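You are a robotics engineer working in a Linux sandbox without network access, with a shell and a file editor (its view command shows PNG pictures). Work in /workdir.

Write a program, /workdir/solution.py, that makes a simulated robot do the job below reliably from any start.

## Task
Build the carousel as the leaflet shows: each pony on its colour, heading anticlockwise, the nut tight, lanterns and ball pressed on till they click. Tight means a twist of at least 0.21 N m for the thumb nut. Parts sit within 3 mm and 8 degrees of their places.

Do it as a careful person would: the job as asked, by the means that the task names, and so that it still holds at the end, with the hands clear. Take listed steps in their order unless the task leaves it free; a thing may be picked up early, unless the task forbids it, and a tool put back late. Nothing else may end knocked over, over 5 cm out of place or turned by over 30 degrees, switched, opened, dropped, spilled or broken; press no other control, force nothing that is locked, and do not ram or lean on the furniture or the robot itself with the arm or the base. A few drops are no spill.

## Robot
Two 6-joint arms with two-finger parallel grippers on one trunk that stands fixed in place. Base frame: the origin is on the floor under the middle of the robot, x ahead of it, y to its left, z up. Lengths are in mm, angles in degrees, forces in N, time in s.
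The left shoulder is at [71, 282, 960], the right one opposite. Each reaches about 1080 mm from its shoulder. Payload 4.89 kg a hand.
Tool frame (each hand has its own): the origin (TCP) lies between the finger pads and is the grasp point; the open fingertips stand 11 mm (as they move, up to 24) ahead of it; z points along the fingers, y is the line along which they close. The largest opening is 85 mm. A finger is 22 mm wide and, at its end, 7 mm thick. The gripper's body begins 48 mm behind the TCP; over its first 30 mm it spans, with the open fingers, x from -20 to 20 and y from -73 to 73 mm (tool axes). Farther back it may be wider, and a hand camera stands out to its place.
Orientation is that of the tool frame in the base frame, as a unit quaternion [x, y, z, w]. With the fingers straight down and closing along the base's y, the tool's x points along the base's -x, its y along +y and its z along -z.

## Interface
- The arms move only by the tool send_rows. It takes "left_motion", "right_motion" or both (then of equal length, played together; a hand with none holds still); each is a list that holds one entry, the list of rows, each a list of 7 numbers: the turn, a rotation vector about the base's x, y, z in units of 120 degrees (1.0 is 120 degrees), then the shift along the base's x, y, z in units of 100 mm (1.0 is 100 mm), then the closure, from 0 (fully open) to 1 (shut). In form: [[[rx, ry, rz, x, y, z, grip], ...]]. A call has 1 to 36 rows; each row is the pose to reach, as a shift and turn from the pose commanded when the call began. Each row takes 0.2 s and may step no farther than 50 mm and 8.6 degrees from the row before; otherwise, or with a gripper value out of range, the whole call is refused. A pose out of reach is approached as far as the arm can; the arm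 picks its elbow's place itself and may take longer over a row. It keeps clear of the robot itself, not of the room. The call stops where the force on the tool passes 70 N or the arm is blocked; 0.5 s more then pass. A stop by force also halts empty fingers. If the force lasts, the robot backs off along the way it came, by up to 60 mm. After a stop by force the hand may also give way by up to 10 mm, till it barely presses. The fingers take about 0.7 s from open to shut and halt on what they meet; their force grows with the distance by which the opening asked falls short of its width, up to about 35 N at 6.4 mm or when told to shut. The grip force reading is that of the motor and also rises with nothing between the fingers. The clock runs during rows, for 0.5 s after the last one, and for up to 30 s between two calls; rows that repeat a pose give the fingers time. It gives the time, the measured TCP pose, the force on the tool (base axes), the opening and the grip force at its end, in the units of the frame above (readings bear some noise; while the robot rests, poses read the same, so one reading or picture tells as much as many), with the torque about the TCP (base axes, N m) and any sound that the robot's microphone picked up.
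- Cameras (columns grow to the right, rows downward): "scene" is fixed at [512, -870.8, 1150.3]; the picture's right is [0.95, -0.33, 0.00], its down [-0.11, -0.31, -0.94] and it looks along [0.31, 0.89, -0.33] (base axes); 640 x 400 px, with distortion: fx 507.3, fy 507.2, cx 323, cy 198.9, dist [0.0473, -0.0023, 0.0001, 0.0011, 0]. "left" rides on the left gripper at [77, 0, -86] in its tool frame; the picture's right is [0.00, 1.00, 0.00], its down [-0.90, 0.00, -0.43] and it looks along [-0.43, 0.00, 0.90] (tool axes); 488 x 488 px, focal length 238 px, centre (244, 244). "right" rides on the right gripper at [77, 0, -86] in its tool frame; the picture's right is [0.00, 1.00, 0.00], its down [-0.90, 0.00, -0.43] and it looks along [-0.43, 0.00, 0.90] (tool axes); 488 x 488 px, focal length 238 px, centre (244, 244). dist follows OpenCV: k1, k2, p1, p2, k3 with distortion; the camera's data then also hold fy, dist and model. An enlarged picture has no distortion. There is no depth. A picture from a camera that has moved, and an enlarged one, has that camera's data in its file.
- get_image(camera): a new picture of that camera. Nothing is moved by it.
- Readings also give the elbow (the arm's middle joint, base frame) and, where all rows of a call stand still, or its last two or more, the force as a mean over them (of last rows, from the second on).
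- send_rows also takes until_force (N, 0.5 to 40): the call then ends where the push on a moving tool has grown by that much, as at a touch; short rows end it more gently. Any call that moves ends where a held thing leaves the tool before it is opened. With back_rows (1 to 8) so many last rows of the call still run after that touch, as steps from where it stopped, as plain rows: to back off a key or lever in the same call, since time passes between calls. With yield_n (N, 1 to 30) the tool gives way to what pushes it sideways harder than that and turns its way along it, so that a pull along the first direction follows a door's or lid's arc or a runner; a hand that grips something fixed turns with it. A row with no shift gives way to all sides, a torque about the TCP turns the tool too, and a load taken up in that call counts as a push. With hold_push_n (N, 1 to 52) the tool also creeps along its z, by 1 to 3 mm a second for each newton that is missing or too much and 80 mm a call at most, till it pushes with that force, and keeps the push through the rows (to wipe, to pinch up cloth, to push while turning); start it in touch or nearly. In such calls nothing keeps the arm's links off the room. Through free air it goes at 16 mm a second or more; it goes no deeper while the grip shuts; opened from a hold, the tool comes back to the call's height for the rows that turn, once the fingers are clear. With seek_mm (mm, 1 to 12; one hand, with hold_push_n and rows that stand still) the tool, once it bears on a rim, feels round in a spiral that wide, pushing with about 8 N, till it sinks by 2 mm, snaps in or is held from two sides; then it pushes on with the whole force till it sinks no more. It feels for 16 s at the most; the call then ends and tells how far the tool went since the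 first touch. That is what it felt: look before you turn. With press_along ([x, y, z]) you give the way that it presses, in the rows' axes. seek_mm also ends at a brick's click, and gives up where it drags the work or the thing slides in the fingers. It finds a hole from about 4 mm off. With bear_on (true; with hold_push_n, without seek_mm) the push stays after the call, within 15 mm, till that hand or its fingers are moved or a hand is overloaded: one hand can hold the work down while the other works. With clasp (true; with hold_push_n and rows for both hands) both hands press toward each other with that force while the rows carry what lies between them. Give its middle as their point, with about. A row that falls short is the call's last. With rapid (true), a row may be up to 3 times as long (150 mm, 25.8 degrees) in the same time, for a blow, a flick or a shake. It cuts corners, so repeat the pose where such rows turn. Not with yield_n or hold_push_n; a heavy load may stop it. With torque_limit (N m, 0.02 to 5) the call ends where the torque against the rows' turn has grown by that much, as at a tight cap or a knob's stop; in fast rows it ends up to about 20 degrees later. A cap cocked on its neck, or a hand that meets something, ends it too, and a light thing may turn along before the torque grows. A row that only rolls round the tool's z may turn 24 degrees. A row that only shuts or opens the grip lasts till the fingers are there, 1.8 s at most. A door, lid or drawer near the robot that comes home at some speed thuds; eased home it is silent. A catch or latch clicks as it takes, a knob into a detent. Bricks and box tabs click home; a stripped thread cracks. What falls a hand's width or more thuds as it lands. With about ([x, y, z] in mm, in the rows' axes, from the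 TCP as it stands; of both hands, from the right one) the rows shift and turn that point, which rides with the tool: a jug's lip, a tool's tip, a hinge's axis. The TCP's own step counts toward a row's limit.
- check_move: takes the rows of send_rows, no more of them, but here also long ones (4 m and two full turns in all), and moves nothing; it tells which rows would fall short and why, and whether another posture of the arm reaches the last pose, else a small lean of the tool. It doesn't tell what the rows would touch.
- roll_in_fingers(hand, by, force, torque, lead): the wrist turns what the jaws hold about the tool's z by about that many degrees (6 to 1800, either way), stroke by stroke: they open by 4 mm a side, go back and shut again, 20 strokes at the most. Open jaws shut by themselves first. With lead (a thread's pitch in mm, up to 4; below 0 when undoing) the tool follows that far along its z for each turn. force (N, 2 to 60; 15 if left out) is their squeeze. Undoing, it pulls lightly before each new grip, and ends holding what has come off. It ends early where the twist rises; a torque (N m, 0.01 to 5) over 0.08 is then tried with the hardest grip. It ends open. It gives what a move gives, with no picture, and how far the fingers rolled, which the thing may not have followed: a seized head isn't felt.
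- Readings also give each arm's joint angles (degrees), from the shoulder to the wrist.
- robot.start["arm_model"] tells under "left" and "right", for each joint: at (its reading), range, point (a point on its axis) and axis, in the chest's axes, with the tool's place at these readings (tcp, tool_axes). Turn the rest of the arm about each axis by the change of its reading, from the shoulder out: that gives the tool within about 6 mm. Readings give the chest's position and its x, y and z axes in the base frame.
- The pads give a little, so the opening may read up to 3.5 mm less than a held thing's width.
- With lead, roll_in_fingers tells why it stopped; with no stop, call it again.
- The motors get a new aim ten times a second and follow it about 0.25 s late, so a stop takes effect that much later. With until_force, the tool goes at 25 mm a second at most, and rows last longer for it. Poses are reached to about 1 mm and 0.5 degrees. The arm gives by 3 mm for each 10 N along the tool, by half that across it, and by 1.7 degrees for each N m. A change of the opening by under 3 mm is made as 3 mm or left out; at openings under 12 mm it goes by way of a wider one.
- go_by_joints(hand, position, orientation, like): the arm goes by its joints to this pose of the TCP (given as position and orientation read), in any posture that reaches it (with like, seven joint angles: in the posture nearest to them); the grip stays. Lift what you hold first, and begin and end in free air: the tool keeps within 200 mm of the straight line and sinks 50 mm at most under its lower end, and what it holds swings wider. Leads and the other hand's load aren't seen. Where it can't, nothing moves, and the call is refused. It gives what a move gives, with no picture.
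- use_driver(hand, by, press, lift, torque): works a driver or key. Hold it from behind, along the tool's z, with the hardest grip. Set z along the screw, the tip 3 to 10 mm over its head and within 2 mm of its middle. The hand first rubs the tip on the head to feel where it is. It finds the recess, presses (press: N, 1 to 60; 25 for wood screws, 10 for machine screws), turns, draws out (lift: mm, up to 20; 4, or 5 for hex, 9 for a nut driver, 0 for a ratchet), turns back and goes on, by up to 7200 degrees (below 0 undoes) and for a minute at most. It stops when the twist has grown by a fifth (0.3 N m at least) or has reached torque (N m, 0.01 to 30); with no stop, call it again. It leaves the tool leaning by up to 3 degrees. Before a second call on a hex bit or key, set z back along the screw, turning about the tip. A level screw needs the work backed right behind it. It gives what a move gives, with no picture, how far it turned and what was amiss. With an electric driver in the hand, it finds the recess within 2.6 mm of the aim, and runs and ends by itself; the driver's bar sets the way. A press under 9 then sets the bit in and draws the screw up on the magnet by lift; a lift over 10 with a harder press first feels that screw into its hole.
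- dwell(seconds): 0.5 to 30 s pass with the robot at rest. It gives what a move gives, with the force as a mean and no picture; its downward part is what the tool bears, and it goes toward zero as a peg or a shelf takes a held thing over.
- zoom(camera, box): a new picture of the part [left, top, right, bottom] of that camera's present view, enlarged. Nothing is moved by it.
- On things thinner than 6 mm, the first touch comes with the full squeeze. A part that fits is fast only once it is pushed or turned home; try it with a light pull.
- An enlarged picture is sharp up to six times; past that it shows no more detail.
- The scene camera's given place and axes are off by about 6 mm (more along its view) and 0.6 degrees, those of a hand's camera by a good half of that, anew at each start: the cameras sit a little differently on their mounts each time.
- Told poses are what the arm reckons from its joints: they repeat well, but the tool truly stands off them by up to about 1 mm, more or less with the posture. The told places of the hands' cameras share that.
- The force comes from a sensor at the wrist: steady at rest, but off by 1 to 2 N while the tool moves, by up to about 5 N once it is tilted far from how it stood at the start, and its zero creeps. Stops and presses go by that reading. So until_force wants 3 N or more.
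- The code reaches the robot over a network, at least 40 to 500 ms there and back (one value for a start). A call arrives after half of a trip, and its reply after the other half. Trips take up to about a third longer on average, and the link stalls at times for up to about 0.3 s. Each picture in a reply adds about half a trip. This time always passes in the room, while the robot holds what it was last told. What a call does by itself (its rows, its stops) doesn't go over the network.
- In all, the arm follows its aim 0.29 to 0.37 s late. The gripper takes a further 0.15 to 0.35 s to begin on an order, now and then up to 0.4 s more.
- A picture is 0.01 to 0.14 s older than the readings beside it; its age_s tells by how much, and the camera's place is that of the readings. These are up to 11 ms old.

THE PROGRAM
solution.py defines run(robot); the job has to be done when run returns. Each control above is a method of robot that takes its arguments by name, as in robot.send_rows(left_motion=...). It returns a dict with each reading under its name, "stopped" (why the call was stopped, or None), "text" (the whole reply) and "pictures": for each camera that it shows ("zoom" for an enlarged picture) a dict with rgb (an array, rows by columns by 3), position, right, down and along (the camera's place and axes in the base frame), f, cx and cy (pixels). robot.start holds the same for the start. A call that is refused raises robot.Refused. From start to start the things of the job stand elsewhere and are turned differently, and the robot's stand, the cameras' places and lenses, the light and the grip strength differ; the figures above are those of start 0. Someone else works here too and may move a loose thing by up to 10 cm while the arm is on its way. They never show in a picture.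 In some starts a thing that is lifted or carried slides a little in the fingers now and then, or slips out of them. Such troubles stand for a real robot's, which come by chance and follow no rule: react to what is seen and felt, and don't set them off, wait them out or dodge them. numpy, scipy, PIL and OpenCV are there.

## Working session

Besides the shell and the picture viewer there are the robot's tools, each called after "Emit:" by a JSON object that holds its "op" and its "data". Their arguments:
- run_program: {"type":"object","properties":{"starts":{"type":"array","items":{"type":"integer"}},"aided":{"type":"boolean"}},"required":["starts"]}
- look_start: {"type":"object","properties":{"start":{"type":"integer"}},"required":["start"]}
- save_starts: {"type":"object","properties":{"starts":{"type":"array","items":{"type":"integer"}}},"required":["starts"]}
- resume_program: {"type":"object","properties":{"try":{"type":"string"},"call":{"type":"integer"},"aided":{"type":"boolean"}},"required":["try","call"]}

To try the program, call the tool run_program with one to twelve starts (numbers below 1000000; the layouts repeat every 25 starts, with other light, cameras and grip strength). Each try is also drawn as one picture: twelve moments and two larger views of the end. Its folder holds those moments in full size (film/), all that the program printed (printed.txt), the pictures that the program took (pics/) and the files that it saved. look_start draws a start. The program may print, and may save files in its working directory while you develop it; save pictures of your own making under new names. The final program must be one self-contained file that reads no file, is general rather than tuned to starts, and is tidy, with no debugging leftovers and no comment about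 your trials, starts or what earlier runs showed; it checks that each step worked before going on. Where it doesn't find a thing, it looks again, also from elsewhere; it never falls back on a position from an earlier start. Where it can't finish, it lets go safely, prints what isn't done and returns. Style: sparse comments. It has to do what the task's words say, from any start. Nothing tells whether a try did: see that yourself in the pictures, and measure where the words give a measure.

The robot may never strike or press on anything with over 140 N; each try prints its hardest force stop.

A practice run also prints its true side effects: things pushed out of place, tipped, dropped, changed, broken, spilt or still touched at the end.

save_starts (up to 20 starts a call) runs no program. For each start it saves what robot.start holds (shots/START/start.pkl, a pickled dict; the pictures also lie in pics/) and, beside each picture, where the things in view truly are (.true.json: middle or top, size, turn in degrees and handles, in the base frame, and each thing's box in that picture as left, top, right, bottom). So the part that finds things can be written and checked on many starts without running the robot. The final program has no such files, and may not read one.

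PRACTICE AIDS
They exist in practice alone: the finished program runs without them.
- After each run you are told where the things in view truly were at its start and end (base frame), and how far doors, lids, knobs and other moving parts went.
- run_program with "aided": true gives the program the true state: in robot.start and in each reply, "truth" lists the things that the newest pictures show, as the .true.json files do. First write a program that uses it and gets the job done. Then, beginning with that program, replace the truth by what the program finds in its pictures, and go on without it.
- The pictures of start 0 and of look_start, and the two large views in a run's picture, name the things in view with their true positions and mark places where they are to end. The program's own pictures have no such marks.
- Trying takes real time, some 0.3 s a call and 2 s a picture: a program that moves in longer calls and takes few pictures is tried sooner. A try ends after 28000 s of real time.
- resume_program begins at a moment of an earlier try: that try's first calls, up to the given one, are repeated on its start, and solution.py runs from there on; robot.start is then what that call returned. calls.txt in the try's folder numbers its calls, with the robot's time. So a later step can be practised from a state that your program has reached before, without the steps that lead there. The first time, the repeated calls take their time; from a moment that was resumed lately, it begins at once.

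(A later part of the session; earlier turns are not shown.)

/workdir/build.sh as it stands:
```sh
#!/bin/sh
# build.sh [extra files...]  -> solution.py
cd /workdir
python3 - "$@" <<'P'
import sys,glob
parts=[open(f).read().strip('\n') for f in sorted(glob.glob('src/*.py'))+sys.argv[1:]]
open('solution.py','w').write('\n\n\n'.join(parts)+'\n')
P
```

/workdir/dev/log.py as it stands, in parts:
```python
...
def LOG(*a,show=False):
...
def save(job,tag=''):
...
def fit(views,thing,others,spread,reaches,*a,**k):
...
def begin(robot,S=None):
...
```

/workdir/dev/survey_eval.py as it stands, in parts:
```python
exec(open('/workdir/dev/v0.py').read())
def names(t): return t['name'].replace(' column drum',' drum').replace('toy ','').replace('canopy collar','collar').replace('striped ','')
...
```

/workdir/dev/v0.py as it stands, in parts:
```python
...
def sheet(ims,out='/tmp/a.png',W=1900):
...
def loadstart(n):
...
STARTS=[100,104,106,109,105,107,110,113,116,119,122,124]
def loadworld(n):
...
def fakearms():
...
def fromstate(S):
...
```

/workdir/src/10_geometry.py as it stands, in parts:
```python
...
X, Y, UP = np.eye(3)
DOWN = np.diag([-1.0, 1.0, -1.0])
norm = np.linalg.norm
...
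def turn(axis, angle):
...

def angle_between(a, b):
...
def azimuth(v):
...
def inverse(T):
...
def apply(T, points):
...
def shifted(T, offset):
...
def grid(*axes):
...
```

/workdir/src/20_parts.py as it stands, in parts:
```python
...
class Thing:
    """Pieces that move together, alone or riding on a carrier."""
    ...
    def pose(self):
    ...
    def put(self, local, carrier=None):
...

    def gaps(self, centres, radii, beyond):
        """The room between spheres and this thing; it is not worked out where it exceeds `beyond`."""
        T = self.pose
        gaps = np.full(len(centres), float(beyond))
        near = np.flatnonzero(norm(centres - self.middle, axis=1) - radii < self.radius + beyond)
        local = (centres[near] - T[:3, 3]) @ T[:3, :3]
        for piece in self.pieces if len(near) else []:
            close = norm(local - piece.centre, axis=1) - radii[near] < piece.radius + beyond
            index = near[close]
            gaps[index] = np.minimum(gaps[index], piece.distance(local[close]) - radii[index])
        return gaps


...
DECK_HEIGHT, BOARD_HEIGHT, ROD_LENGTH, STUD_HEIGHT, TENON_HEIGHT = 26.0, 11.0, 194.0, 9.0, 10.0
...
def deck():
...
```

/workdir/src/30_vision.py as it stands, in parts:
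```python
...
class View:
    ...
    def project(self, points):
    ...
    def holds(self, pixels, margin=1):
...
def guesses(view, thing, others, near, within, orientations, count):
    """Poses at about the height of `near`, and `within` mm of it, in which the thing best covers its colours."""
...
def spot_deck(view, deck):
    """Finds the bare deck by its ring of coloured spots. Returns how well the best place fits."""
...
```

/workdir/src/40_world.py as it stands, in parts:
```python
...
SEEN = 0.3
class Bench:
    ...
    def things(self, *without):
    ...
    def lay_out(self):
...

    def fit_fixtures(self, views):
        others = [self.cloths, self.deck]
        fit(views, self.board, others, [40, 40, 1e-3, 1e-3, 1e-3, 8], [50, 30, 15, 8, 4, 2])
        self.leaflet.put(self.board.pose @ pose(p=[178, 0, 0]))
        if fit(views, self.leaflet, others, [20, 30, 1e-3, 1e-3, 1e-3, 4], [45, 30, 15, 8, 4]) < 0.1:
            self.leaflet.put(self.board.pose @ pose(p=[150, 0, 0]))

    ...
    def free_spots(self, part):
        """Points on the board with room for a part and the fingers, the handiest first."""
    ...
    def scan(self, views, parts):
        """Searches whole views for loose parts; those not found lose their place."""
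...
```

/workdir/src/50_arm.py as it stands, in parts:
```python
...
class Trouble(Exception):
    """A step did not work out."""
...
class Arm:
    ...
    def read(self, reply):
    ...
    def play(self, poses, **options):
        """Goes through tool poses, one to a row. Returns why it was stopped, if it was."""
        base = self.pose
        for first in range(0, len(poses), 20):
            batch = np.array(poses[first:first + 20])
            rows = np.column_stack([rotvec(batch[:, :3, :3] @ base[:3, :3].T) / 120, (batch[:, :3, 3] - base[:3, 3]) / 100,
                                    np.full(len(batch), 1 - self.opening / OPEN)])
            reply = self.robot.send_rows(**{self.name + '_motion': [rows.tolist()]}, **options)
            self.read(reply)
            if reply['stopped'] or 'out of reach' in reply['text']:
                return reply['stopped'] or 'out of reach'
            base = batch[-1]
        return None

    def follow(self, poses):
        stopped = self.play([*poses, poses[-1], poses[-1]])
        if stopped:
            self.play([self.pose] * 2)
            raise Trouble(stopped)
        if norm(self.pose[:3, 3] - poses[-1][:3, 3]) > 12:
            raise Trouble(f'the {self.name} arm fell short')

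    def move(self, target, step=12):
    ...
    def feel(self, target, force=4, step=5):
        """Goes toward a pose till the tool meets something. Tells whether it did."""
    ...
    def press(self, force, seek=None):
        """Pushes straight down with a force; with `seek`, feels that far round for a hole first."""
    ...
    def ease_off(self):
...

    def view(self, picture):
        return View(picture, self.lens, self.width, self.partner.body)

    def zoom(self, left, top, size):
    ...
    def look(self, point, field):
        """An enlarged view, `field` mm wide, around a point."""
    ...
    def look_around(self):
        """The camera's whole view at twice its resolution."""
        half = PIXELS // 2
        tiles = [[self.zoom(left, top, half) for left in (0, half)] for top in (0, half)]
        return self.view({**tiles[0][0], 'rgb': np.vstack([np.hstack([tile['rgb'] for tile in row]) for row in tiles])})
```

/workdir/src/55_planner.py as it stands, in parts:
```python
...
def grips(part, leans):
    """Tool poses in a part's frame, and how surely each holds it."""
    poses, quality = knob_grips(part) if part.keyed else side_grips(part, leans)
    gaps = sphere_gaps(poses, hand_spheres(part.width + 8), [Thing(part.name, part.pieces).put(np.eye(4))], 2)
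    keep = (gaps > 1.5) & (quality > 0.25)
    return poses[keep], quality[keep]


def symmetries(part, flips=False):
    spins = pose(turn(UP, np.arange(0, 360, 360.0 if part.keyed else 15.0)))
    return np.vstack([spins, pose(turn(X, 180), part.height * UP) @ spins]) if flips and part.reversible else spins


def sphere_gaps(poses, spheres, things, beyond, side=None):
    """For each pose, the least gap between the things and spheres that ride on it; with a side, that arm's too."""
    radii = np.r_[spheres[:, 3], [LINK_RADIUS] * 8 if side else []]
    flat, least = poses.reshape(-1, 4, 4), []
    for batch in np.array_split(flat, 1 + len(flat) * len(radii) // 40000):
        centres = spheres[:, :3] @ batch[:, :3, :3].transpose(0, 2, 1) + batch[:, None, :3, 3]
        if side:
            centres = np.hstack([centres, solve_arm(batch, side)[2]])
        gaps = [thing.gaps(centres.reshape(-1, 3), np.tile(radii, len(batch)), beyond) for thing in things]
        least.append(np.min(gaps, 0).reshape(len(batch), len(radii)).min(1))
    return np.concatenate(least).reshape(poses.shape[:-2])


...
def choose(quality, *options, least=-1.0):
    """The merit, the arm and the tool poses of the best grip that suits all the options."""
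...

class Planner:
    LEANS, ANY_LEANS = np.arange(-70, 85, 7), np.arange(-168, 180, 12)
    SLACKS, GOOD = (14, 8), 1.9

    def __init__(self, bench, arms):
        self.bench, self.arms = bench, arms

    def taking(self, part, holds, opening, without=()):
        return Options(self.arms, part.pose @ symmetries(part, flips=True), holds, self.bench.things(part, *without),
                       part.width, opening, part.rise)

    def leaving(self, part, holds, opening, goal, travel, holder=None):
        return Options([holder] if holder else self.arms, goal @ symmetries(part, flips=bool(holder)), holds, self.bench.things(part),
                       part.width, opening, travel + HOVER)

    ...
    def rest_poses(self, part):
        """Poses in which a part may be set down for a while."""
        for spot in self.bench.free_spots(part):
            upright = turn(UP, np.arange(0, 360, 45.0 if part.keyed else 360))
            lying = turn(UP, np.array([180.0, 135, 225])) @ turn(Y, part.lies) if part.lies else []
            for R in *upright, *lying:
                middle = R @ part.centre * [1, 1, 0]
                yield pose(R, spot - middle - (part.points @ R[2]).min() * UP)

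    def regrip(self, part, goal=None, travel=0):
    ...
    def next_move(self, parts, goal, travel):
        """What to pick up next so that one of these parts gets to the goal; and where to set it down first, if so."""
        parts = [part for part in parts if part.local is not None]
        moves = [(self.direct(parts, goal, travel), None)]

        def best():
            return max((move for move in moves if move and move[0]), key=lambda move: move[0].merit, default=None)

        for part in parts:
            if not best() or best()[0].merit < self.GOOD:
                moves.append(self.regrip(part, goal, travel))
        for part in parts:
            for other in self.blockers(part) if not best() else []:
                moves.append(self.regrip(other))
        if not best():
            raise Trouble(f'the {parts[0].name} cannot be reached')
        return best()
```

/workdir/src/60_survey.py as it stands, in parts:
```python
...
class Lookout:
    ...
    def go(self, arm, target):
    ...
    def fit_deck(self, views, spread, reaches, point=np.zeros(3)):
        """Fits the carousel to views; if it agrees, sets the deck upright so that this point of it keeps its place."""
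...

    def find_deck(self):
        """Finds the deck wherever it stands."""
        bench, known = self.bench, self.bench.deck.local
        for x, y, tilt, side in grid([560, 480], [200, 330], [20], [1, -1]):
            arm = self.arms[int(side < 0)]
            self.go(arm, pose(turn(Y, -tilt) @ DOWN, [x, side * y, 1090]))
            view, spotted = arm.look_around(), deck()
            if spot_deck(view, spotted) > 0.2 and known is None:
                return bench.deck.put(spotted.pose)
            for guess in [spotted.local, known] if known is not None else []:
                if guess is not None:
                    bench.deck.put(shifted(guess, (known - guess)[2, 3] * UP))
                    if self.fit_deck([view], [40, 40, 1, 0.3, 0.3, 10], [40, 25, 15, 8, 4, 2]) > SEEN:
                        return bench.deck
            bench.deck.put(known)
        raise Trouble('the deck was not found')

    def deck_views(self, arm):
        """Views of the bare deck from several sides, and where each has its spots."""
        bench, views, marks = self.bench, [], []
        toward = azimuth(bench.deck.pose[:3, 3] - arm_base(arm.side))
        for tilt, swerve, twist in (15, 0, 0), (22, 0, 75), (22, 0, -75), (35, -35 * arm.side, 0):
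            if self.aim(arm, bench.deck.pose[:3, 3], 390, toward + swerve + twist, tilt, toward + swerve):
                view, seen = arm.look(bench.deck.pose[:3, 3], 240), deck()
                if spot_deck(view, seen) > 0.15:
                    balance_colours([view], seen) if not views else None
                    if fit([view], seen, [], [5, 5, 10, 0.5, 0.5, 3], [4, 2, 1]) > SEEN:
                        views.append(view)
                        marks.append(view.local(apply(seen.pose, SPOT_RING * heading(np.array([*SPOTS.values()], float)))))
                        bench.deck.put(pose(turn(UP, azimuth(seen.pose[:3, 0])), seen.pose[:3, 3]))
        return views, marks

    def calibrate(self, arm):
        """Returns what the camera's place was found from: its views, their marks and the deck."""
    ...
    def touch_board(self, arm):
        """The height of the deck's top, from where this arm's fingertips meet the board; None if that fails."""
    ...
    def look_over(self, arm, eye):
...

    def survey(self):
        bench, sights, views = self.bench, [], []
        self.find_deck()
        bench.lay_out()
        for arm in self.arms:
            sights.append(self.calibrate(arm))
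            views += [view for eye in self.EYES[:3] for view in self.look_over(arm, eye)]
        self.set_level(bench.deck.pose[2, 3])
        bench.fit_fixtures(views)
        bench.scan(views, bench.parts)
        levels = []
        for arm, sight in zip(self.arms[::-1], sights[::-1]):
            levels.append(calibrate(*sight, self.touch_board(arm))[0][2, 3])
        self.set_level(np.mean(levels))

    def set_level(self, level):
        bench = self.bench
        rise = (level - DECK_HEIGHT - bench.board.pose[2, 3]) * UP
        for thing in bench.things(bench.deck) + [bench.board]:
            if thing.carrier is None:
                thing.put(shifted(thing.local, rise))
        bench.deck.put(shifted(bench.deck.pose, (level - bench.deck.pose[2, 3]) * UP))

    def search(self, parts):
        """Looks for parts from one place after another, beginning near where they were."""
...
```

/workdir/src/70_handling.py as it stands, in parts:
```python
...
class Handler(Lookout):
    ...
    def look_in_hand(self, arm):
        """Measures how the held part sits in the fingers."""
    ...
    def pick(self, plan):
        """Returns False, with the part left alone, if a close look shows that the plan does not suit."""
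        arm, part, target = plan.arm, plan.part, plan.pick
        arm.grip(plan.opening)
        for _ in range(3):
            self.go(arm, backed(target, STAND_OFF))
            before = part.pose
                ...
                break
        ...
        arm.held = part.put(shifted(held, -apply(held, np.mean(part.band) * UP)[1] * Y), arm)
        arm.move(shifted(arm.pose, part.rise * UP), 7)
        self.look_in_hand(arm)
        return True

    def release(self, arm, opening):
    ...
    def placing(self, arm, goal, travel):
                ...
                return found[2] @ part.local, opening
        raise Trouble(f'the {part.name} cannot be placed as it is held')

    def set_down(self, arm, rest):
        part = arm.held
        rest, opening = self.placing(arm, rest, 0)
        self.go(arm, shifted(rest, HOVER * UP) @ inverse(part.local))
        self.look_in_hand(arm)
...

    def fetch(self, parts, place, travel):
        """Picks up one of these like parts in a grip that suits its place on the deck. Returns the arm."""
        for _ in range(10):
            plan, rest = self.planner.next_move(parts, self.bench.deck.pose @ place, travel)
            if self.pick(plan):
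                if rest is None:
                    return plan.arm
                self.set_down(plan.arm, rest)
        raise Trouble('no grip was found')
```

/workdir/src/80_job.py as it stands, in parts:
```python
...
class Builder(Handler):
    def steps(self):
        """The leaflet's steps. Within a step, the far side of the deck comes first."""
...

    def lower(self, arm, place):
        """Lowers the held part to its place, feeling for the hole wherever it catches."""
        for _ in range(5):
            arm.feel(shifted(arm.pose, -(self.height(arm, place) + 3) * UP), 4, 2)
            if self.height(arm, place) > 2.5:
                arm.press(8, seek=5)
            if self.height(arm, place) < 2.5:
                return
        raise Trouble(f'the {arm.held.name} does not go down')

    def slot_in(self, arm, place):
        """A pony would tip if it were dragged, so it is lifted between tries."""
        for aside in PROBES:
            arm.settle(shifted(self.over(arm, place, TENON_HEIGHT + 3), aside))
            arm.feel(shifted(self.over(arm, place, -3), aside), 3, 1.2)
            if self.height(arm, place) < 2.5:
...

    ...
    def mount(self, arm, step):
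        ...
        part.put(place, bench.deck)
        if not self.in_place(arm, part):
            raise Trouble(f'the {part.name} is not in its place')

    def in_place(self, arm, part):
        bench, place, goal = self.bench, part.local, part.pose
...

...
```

```bash
cd /workdir && cat > dev/sub.py <<'E'
def sub(f,a,b,n=1):
    f='/workdir/'+f; s=open(f).read(); assert s.count(a)>=1,(f,a); open(f,'w').write(s.replace(a,b) if n==0 else s.replace(a,b,n))
def between(f,a,b,new):
    f='/workdir/'+f; s=open(f).read(); i=s.index(a); j=s.index(b,i) if b else len(s); open(f,'w').write(s[:i]+new+s[j:])
E
python3 - <<'P'
exec(open('/workdir/dev/sub.py').read())
sub('src/50_arm.py',"""            if reply['stopped'] or 'out of reach' in reply['text']:
                return reply['stopped'] or 'out of reach'
            base = batch[-1]
""","""            base = batch[-1]
            if reply['stopped']:
                return reply['stopped']
            if not options and norm(self.pose[:3, 3] - base[:3, 3]) > 15 + 0.5 * norm(self.force):
                return f'the {self.name} arm fell short'
""")
sub('src/50_arm.py',"""        if norm(self.pose[:3, 3] - poses[-1][:3, 3]) > 12:
            raise Trouble(f'the {self.name} arm fell short')
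""","")
sub('src/50_arm.py',"""    def view(self, picture):
        return View(picture, self.lens, self.width, self.partner.body)
""","""    def view(self, picture, *blockers):
        return View(picture, self.lens, self.width, self.partner.body, *blockers)
""")
sub('src/50_arm.py',"""        return self.view({**tiles[0][0], 'rgb': np.vstack([np.hstack([tile['rgb'] for tile in row]) for row in tiles])})""",
"""        rgb = np.vstack([np.hstack([tile['rgb'] for tile in row]) for row in tiles])
        return self.view({**tiles[0][0], 'rgb': rgb}, *([self.held.copy().put(self.held.pose)] if self.held else []))""")
sub('src/20_parts.py',"""    def gaps(self""","""    def copy(self):
        return Thing(self.name, self.pieces)

    def gaps(self""")
sub('src/55_planner.py',"Thing(part.name, part.pieces).put(np.eye(4))","part.copy().put(np.eye(4))")
between('src/60_survey.py',"    def find_deck(self):","    def deck_views",'''    def find_deck(self):
        """Finds the deck wherever it stands."""
        for x, y, side in grid([560, 480], [200, 330], [1, -1]):
            arm = self.arms[int(side < 0)]
            self.go(arm, pose(turn(Y, -20) @ DOWN, [x, side * y, 1090]))
            view = arm.look_around()
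            if spot_deck(view, self.bench.deck) > 0.2 if self.bench.board.local is None else self.follow_deck(view):
                return
        raise Trouble('the deck was not found')

    def follow_deck(self, view):
        """Looks for the deck, with all that is on it, round the place where it stood."""
        bench, known, carousel = self.bench, self.bench.deck.pose, self.bench.carousel()
        middle, places = carousel.middle, [known]
        yaws = turn(UP, np.arange(-180, 180, 10.0)) @ known[:3, :3]
        for T in guesses(view, carousel, [bench.leaflet], middle, 150, yaws, 3):
            ray = apply(T, carousel.centre) - view.eye
            places.append(shifted(T, ray * (known - T)[2, 3] / ray[2]))
        results = []
        for T in places:
            bench.deck.put(T)
            results.append((self.fit_deck([view], [12, 12, 1, 0.3, 0.3, 6], [12, 8, 4, 2.5, 1.5]), bench.deck.pose))
        score, T = max(results, key=lambda result: result[0])
        bench.deck.put(T if score > SEEN else known)
        return score > SEEN

''')
between('src/60_survey.py',"    def survey(self):",None,'''    def overview(self, arm):
        return [view for eye in self.EYES[:3] for view in self.look_over(arm, eye)]

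    def survey(self):
        bench, sights, views = self.bench, [], []
        self.find_deck()
        bench.lay_out()
        for arm in self.arms:
            sights.append(self.calibrate(arm))
            views += self.overview(arm)
        bench.set_level(bench.deck.pose[2, 3])
        bench.fit_fixtures(views)
        self.take_stock(views, bench.parts)
        levels = []
        for arm, sight in zip(self.arms[::-1], sights[::-1]):
            levels.append(calibrate(*sight, self.touch_board(arm))[0][2, 3])
        bench.set_level(np.mean(levels))

    def take_stock(self, views, parts):
        """Finds these parts in the views; for any that are missing, looks from other places too."""
        self.bench.scan(views, parts)
        for arm, eye in itertools.product(self.arms, self.EYES[3:]):
            missing = [part for part in parts if part.local is None]
            if missing:
                self.bench.scan(self.look_over(arm, eye), missing)
''')
sub('src/40_world.py',"""    def fit_fixtures(""","""    def set_level(self, level):
        \"\"\"Corrects the height of the deck's top, and of everything else with it.\"\"\"
        rise = (level - DECK_HEIGHT - self.board.pose[2, 3]) * UP
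        for thing in self.things(self.deck) + [self.board]:
            if thing.carrier is None:
                thing.put(shifted(thing.local, rise))
        self.deck.put(shifted(self.deck.pose, (level - self.deck.pose[2, 3]) * UP))

    def fit_fixtures(""")
sub('src/70_handling.py',"""        arm.move(shifted(arm.pose, part.rise * UP), 7)
        self.look_in_hand(arm)
        return True
""","""        self.lift(arm)
        self.look_in_hand(arm)
        return True

    def lift(self, arm):
        \"\"\"Raises the held part till it is clear of what it may stand on.\"\"\"
        x, y, z = apply(inverse(self.bench.deck.pose), arm.held.middle)
        threaded = np.hypot(x, y) < 12
        arm.move(shifted(arm.pose, (arm.held.rise + threaded * max(ROD_LENGTH + arm.held.height / 2 - z, 0)) * UP), 7)
""")
sub('src/70_handling.py',"""    def fetch(self""","""    def put_aside(self, arm):
        part = arm.held
        as_held = [resting(part, part.pose[:3, :3], spot) for spot in self.bench.free_spots(part)]
        for rest in *self.planner.rest_poses(part), *as_held:
            if self.placing(arm, rest, 0):
                return self.set_down(arm, rest)
        raise Trouble(f'there is no place for the {part.name}')

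    def fetch(self""")
sub('src/70_handling.py',"""        raise Trouble(f'the {part.name} cannot be placed as it is held')

    def set_down(self, arm, rest):
        part = arm.held
        rest, opening = self.placing(arm, rest, 0)
""","""        return None

    def set_down(self, arm, rest):
        part, placing = arm.held, self.placing(arm, rest, 0)
        if not placing:
            return self.put_aside(arm)
        rest, opening = placing
""")
between('src/70_handling.py',"    def fetch(self",None,'''    def fetch(self, parts, place, travel):
        """Gets one of these like parts into a grip that suits its place on the deck. Returns the arm."""
        for _ in range(10):
            goal = self.bench.deck.pose @ place
            for arm in self.arms:
                if arm.held in parts and self.placing(arm, goal, travel):
                    return arm
                if arm.held:
                    self.put_aside(arm)
            plan, rest = self.planner.next_move([part for part in parts if part.carrier is None], goal, travel)
            if self.pick(plan) and rest is not None:
                self.set_down(plan.arm, rest)
        raise Trouble('no grip was found')
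''')
sub('src/55_planner.py',"""                middle = R @ part.centre * [1, 1, 0]
                yield pose(R, spot - middle - (part.points @ R[2]).min() * UP)
""","""                yield resting(part, R, spot)
""")
sub('src/55_planner.py',"""class Planner:""","""def resting(part, R, spot):
    return pose(R, spot - R @ part.centre * [1, 1, 0] - (part.points @ R[2]).min() * UP)


class Planner:""")
sub('src/55_planner.py',"""        parts = [part for part in parts if part.local is not None]
""","""        name, parts = parts[0].name, [part for part in parts if part.local is not None]
        if not parts:
            raise Trouble(f'the {name} was not found')
""")
sub('src/55_planner.py',"{parts[0].name} cannot","{name} cannot")
between('src/80_job.py',"    def lower(self","    def slot_in",'''    def lower(self, arm, place):
        """Lowers the held part to its place, feeling for the hole wherever it catches."""
        for _ in range(8):
            arm.feel(shifted(arm.pose, -(self.height(arm, place) + 3) * UP), 4, 2)
            caught = self.height(arm, place)
            if caught > 2.5:
                arm.press(7)
                arm.ease_off()
            if self.height(arm, place) > max(caught - 2, 2.5):
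                arm.press(8, seek=5)
            if self.height(arm, place) < 2.5:
                return
        raise Trouble(f'the {arm.held.name} does not go down')

''')
between('src/80_job.py',"    def in_place(self",None,'''    def sight_on_post(self, views, part, place, heights):
        """How well a part is seen over its place at the best of these heights, and its pose there."""
        bench, results = self.bench, []
        for height in heights:
            T = shifted(bench.deck.pose @ place, height * UP)
            showing = [view for view in views if view.holds(view.project(part.put(T).middle))]
            showing.sort(key=lambda view: norm(view.eye - part.middle))
            score = fit(showing[:3], part, bench.things(part), [2, 2, 3, 3, 3, 3], [3, 1.5, 1]) if showing else 0
            results.append((score * (norm(part.middle - apply(T, part.centre)) < 5), part.pose))
        return max(results, key=lambda result: result[0])

    def in_place(self, views, part):
        place = part.local
        score, _ = self.sight_on_post(views, part, place, [0])
        part.put(place, self.bench.deck)
        return score > SEEN

    def back_off(self, arm):
        arm.ease_off()
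        if arm.held:
            self.lift(arm)
            if abs(arm.width - arm.held.width) > 4:
                arm.held.put(None)
                arm.held = None

    def recover(self, step, unsure):
        """Gets the hands clear and looks at everything anew. `unsure` are the parts let go at the step's place."""
        bench = self.bench
        for arm in self.arms:
            self.back_off(arm)
        self.find_deck()
        views = [view for arm in self.arms for view in self.overview(arm)]
        for part in unsure:
            if not self.in_place(views, part):
                part.put(None)
        loose = bench.loose()
        for part in [part for part in step.parts if part.local is None][:1]:
            score, T = self.sight_on_post(views, part, step.place, np.arange(step.travel, -1, -step.travel / (1 + step.travel // 6)))
            part.put(T if score > 0.45 else None)
            loose = [other for other in loose if other is not part or part.local is None]
        self.take_stock(views, loose)

    def carry_out(self, step):
        parts = [part for part in step.parts if part.carrier is not self.bench.deck]

        def mounted():
            return [part for part in parts if part.carrier is self.bench.deck]

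        for attempt in range(6):
            try:
                if attempt:
                    self.recover(step, mounted())
                if not mounted():
                    self.mount(self.fetch(parts, step.place, step.travel), step)
                return
            except Trouble as trouble:
                print(f'{step.name}: {trouble}')
        raise Trouble(f'the {step.name} could not be put on')
''')
sub('src/80_job.py',"if not self.in_place(arm, part):","if not self.in_place([arm.look(part.middle, 2 * part.radius + 50)], part):")
P
cat > dev/e3.py <<'E'
_pr=print
def print(*a,**k):
    if 'file' in k or 'flush' in k: _pr(*a,**k)
    else: LOG(*a,show=True); save(_J[0],'trouble')
def run(robot):
    robot,job=begin(robot,globals().get('STATE')); b=job.bench
    if b.deck.local is None:
        job.survey(); save(job,'survey'); LOG([p.name for p in b.parts if p.local is None],b.deck.pose[:3,3],show=True)
    for k,step in enumerate(job.steps()):
        if any(p.carrier is b.deck and norm(apply(p.local,p.centre)-apply(step.place,p.centre))<1 for p in step.parts): continue
        if step.name=='nut': save(job,'before nut'); break
        try: job.carry_out(step)
        except Trouble as e: LOG('GIVE UP',e,show=True); return
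        save(job,step.name)
    LOG('end',show=True)
E
cat > dev/plan_eval.py <<'E'
exec(open('/workdir/dev/v0.py').read())
def desc(T,P):
    G=inverse(P)@T; z=G[:3,2]; tilt=angle_between(z,-UP)*np.sign(G[2,0]+1e-9); return f'b{tilt:.0f}'
def plan_all(b,tag):
    arms=fakearms(); P=Planner(b,arms); job=Builder.__new__(Builder); job.bench=b; s=f'{tag} deck {b.deck.pose[:2,3].round()}: '; t0=time.time()
    for step in job.steps():
        if any(p.carrier is b.deck and norm(apply(p.local,p.centre)-apply(step.place,p.centre))<1 for p in step.parts): continue
        parts=[p for p in step.parts if p.carrier is None]; goal=b.deck.pose@step.place; s+=f' {step.name[:2]}'; t=time.time()
        for _ in range(6):
            try: plan,rest=P.next_move(parts,goal,step.travel)
            except Trouble as e: s+=f':FAIL({e})'; parts[0].put(step.place,b.deck); break
            if rest is None:
                s+=f':{plan.arm.name[0]}{plan.merit:.1f}{desc(plan.place,goal)}'+('n' if plan.opening<plan.part.width+10 else ''); plan.part.put(step.place,b.deck); break
            s+=f'[{plan.part.name[:2]} {plan.merit:.1f}]'; plan.part.put(rest)
        if time.time()-t>15: s+=f'({time.time()-t:.0f}s)'
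    print(s,f'{time.time()-t0:.0f}s',flush=True)
for a in sys.argv[1:] or STARTS:
    plan_all(loadworld(int(a)) if str(a).isdigit() else fromstate(a)[0],a)
E
export OMP_NUM_THREADS=1; (timeout 560 python3 dev/plan_eval.py 100 105 > /tmp/p1.txt 2>&1 &) ; timeout 560 python3 dev/plan_eval.py 018_start1/state298 107 > /tmp/p2.txt 2>&1; sleep 5; cat /tmp/p1.txt /tmp/p2.txt
```

```text
100 deck [859. -11.]:  te:r3.3b-42 wh:l3.3b-42 pu:l3.3b-42 or:r3.3b-42 la:l2.3b42 la[la 2.4]:r2.4b21(47s) la:l2.2b63 la:l2.1b-63 la[la 2.5]:l2.5b14(32s) la[pu 3.4][la 2.5]:r2.5b14(17s) gr[gr 3.0]:r3.0b-35 or:l3.3b-21 ye:l2.9b-35 pu:r3.3b-14 bl:l3.4b-14 pi:l3.4b0 ca:r3.3b-14 co:r2.4b-42 nu:l2.7b-42 ba:r3.1b56 139s
018_start1/state298 deck [792. -33.]:  la:r2.3b14 la[la 2.5]:r2.5b14 gr:l2.9b-30 ye:l3.1b-12 or:l3.4b-7 bl:l3.4b-7 pu:r3.4b0 pi:l3.4b0 ca:r3.3b-7 co:r2.4b0 nu:r2.7b0 ba:l2.6b-70 35s
107 deck [818. 136.]:  te:r3.0b63 wh:r3.3b-42 pu:r3.3b-42 or:r3.3b-42 la:l2.3b42 la:l2.3b-56 la:l2.3b-56 la:l2.3b-56 la[gr 3.5][la 2.0]:l2.5b14(54s) la:FAIL(the lantern cannot be reached) gr:l3.3b-7 ye:l3.3b-7 or:l3.4b0 bl:l3.4b0 pu:l3.4b0 pi:l3.4b0 ca:r3.2b-42 co:l2.5b0 nu:l2.9b0 ba:l2.9b-63 116s
```

```bash
cd /workdir && cat /tmp/p1.txt | tail -1; cat > /tmp/t.py <<'E'
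exec(open('/workdir/dev/v0.py').read())
b=loadworld(107); arms=fakearms(); P=Planner(b,arms)
B=inverse(b.board.pose)
for l in b.lanterns: print(apply(B,l.middle), l.pose[:3,2])
for l in b.ponies: print(l.name,apply(B,l.middle))
for l in b.lanterns:
    holds,q=grips(l,P.ANY_LEANS)
    print(apply(B,l.middle),[ (c and round(c[0],2)) for c in [choose(q,P.taking(l,holds,op,wo)) for op in (30,24) for wo in ((),b.ponies)]])
E
OMP_NUM_THREADS=1 python3 /tmp/t.py
```

```text
100 deck [859. -11.]:  te:r3.3b-42 wh:l3.3b-42 pu:l3.3b-42 or:r3.3b-42 la:l2.3b42 la[la 2.4]:r2.4b21(47s) la:l2.2b63 la:l2.1b-63 la[la 2.5]:l2.5b14(32s) la[pu 3.4][la 2.5]:r2.5b14(17s) gr[gr 3.0]:r3.0b-35 or:l3.3b-21 ye:l2.9b-35 pu:r3.3b-14 bl:l3.4b-14 pi:l3.4b0 ca:r3.3b-14 co:r2.4b-42 nu:l2.7b-42 ba:r3.1b56 139s
[-208.56  224.41   -1.86] [-0.38  0.92  0.01]
[157.2  425.62  -2.21] [ 0.11 -0.99 -0.01]
[-31.81 422.23   9.21] [-0.88 -0.48 -0.  ]
[-69.32 332.64   8.96] [-0.37 -0.93 -0.  ]
[125.97 246.95   8.66] [-0.68 -0.73  0.01]
[-37.16 160.73   8.77] [-0.62 -0.78 -0.  ]
green pony [ 85.53 194.61  53.25]
orange pony [ 20.33 384.85  53.41]
purple pony [ 85.88 289.54  52.95]
pink pony [ 20.54 289.63  52.94]
blue pony [ 85.65 384.84  53.26]
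yellow pony [ 20.51 194.56  53.33]
[-208.56  224.41   -1.86] [np.float64(1.57), np.float64(1.57), np.float64(1.57), np.float64(1.57)]
[157.2  425.62  -2.21] [None, None, None, None]
[-31.81 422.23   9.21] [np.float64(1.6), np.float64(1.61), np.float64(1.6), np.float64(1.61)]
[-69.32 332.64   8.96] [np.float64(1.57), np.float64(1.57), np.float64(1.57), np.float64(1.57)]
[125.97 246.95   8.66] [None, np.float64(1.55), None, np.float64(1.55)]
[-37.16 160.73   8.77] [np.float64(1.55), np.float64(1.56), np.float64(1.55), np.float64(1.56)]
```

```bash
cd /workdir && cat > /tmp/t.py <<'E'
exec(open('/workdir/dev/v0.py').read())
b=loadworld(107); arms=fakearms(); P=Planner(b,arms); l=b.lanterns[1]
holds,q=grips(l,P.ANY_LEANS)
for wo in (b.cloths,),(b.leaflet,),(b.cloths,b.leaflet),(b.cloths,*b.ponies),(b.ground,),(b.leaflet,*b.ponies):
    print([t.name for t in wo],[ (c and round(c[0],2)) for c in [choose(q,P.taking(l,holds,op,wo)) for op in (30,24)]])
V,T,tr,_=loadstart(107)
vs=[v for v in V['over']+V['wide'] if v.holds(v.project(l.middle),30)]; vs.sort(key=lambda v:norm(v.eye-l.middle))
ims=[]
for v in vs[:3]:
    rgb=(np.clip(v.rgb*v.lens.balance,0,1)**0.8*255).astype(np.uint8).copy()
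    for pc in b.cloths.pieces[:1]:
        px=v.project(apply(b.cloths.pose,pc.points)); cv2.polylines(rgb,[cv2.convexHull(px.astype(np.int32))],True,(255,255,0),1)
    c=v.project(l.middle); h=170
    ims.append(Image.fromarray(rgb).crop((c[0]-h,c[1]-h,c[0]+h,c[1]+h)).resize((560,560),Image.BICUBIC))
sheet(ims)
E
OMP_NUM_THREADS=1 python3 /tmp/t.py; cat /tmp/p1.txt | tail -1
```

```text
['cloths'] [None, None]
['leaflet'] [None, None]
['cloths', 'leaflet'] [None, None]
['cloths', 'green pony', 'orange pony', 'purple pony', 'pink pony', 'blue pony', 'yellow pony'] [None, None]
['ground'] [np.float64(1.78), np.float64(1.78)]
['leaflet', 'green pony', 'orange pony', 'purple pony', 'pink pony', 'blue pony', 'yellow pony'] [None, None]
100 deck [859. -11.]:  te:r3.3b-42 wh:l3.3b-42 pu:l3.3b-42 or:r3.3b-42 la:l2.3b42 la[la 2.4]:r2.4b21(47s) la:l2.2b63 la:l2.1b-63 la[la 2.5]:l2.5b14(32s) la[pu 3.4][la 2.5]:r2.5b14(17s) gr[gr 3.0]:r3.0b-35 or:l3.3b-21 ye:l2.9b-35 pu:r3.3b-14 bl:l3.4b-14 pi:l3.4b0 ca:r3.3b-14 co:r2.4b-42 nu:l2.7b-42 ba:r3.1b56 139s
```

View /tmp/a.png

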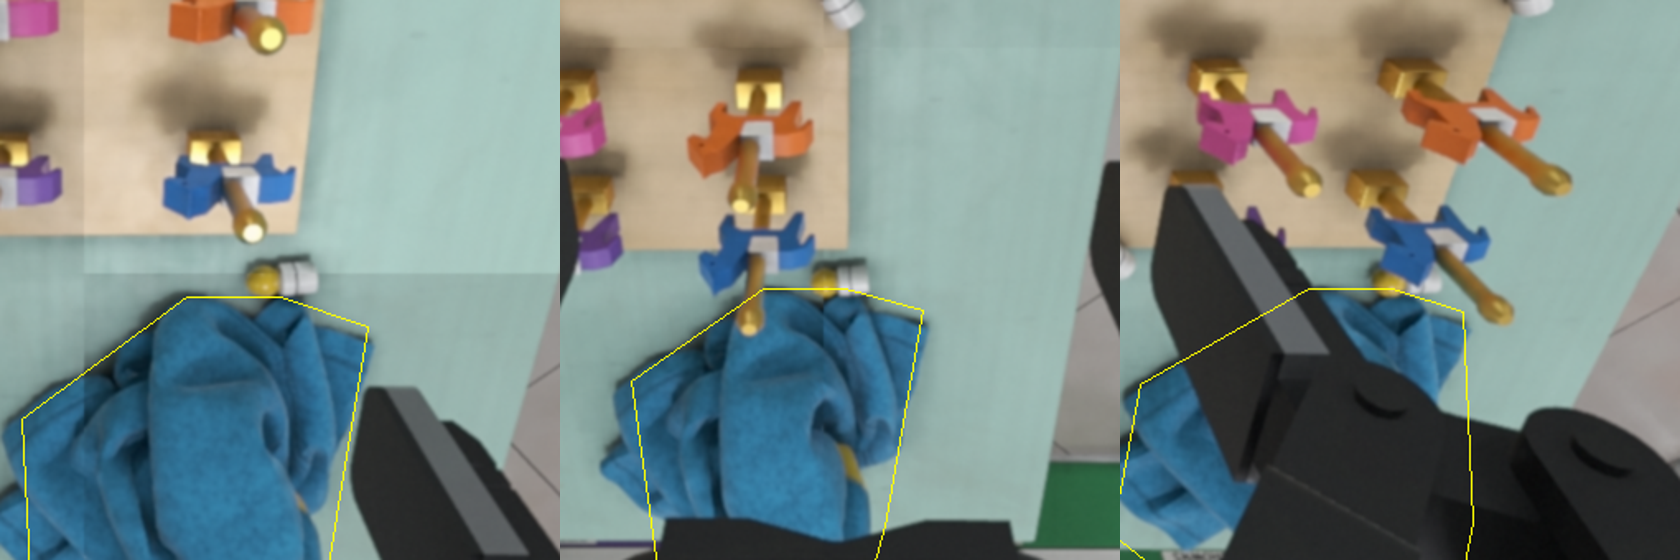

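```bash
cd /workdir && python3 - <<'P'
exec(open('/workdir/dev/sub.py').read())
between('src/55_planner.py',"def symmetries(","def sphere_gaps",'''def equivalents(part, T, flips=False):
    """Poses in which a part looks the same as at T: spun all round if it stands, in finer steps if it lies."""
    angles = np.arange(0, 360, 360.0 if part.keyed else 15.0)
    if abs(T[2, 2]) < 0.6 and not part.keyed:
        angles = azimuth(T[2]) + grid([0, 180], [0, -4, 4, -8, 8, -14, 14, -22, 22, -32, 32, -45, 45]).sum(1)
    spins = T @ pose(turn(UP, angles))
    return np.vstack([spins, spins @ pose(turn(X, 180), part.height * UP)]) if flips and part.reversible else spins


''')
sub('src/55_planner.py',"part.pose @ symmetries(part, flips=True)","equivalents(part, part.pose, flips=True)")
sub('src/55_planner.py',"goal @ symmetries(part, flips=bool(holder))","equivalents(part, goal, flips=bool(holder))")
P
export OMP_NUM_THREADS=1; cat /tmp/p1.txt | tail -1;  (timeout 560 python3 dev/plan_eval.py 110 113 > /tmp/p1.txt 2>&1 &) ; timeout 560 python3 dev/plan_eval.py 107 116 > /tmp/p2.txt 2>&1; sleep 45; cat /tmp/p1.txt /tmp/p2.txt; ./build.sh dev/log.py dev/e3.py
```

```text
105 deck [810. -60.]:  te:r3.3b-42 wh:l3.3b-42 pu:r3.3b-42 or:r3.3b-42 la:r2.3b56 la:l2.5b14 la[la 2.2]:r2.3b-28(36s) la[la 2.5]:l2.5b14(38s) la:l2.4b-63 la:FAIL(the lantern cannot be reached) gr[gr 3.3]:r3.3b-7 ye:r3.3b-28 or:l3.4b-14 bl:l3.4b-14 pu:l3.4b0 pi:l3.4b0 ca:r3.3b-7 co:r2.5b0 nu:r2.7b42 ba:r3.3b-70 127s
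110 deck [809.  39.]:  te:l3.3b-42 wh:l3.3b-42 pu:r3.3b-42 or:r3.3b-42 la:l2.3b-35 la:l2.3b49 la:l2.3b-56 la[la 2.2]:r2.2b-56(45s) la:FAIL(the lantern cannot be reached) la:FAIL(the lantern cannot be reached) gr:l3.0b23 or:l3.4b0 ye:l3.3b-7 pu:l3.4b0 bl:l3.4b0 pi:l3.4b0 ca:r3.3b-14 co:l2.4b-42 nu:l2.8b-7 ba:r3.3b-70 111s
113 deck [811. -61.]:  te:r3.3b-42 wh:r3.3b-42 pu:r3.3b-42 or:r3.3b-42 la:r2.3b56 la:l2.3b-56 la:l2.2b-56 la:l2.3b-56 la[la 2.3]:r2.5b14(52s) la[bl 3.5][la 2.5]:r2.5b14(16s) gr[gr 3.3]:r3.3b-7 ye:r3.3b-28 or:l3.4b-14 bl:r3.5b0 pu:l3.4b0 pi:l3.4b0 ca:r3.3b-7 co:r2.5b0 nu:r2.8b7 ba:r3.3b-70 121s
107 deck [818. 136.]:  te:r3.0b63 wh:r3.3b-42 pu:r3.3b-42 or:r3.3b-42 la:l2.3b42 la:l2.3b-56 la:l2.3b-56 la:l2.3b-56 la[gr 3.5]:l1.9b-49n(20s) la:FAIL(the lantern cannot be reached) gr:l3.3b-7 ye:l3.3b-7 or:l3.4b0 bl:l3.4b0 pu:l3.4b0 pi:l3.4b0 ca:r3.2b-42 co:l2.5b0 nu:l2.9b0 ba:l3.0b-70 79s
116 deck [810. -60.]:  te:l3.3b-42 wh:r3.3b-42 pu:r3.3b-42 or:l3.3b-42 la:l2.3b-56 la[la 2.5]:r2.5b14(39s) la:l2.4b-28 la:l2.3b-56 la[la 2.4]:r2.5b14(54s) la[la 2.2]:r2.3b-28(41s) gr[gr 3.3]:r3.3b-7 or:l3.4b-14 ye:r3.3b-28 pu:l3.4b0 bl:l3.4b-14 pi:l3.4b0 ca:r3.3b-7 co:r2.5b0 nu:r2.8b-7 ba:r3.4b-63 187s
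```

```bash
cd /workdir && cat > /tmp/t.py <<'E'
exec(open('/workdir/dev/v0.py').read())
ims=[]
for n in 105,107,110:
    b=loadworld(n); arms=fakearms(); P=Planner(b,arms); B=inverse(b.board.pose); V,T,tr,_=loadstart(n)
    for l in b.lanterns:
        holds,q=grips(l,P.ANY_LEANS)
        f=lambda wo:[ (c and round(float(c[0]),2)) for c in [choose(q,P.taking(l,holds,op,wo)) for op in (30,24)]]
        r=f(())
        if not any(r):
            print(n,apply(B,l.middle),l.middle,l.pose[:3,2],'ponies',f(b.ponies),'cloth',f((b.cloths,*b.ponies)),'leaflet',f((b.leaflet,*b.ponies)),'all',f([t for t in b.things() if t is not b.ground]))
            vs=[v for v in V['over']+V['wide'] if v.holds(v.project(l.middle),30)]; v=min(vs,key=lambda v:norm(v.eye-l.middle))
            rgb=(np.clip(v.rgb*v.lens.balance,0,1)**0.8*255).astype(np.uint8).copy(); c=v.project(l.middle); h=170; cv2.circle(rgb,c.astype(int),35,(255,0,0),1)
            ims.append(Image.fromarray(rgb).crop((c[0]-h,c[1]-h,c[0]+h,c[1]+h)).resize((370,370),Image.BICUBIC))
sheet(ims)
E
OMP_NUM_THREADS=1 python3 /tmp/t.py
```

```text
105 [149.3  395.21  -2.41] [958.04 334.74 748.6 ] [-0.03  1.   -0.02] ponies [None, None] cloth [None, None] leaflet [None, None] all [None, None]
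107 [157.2  425.62  -2.21] [972.94 563.79 748.8 ] [ 0.11 -0.99 -0.01] ponies [None, None] cloth [0.86, 1.01] leaflet [None, None] all [0.86, 1.01]
107 [125.97 246.95   8.66] [942.51 384.99 759.66] [-0.68 -0.73  0.01] ponies [1.56, 1.56] cloth [1.56, 1.56] leaflet [1.56, 1.56] all [1.56, 1.56]
110 [151.69 382.51  -2.3 ] [961.27 422.54 748.7 ] [-0.11 -0.99 -0.01] ponies [None, None] cloth [None, None] leaflet [None, None] all [None, None]
110 [150.8  328.59  -2.36] [960.31 368.62 748.64] [-0.08 -1.   -0.01] ponies [None, None] cloth [None, None] leaflet [None, None] all [None, None]
```

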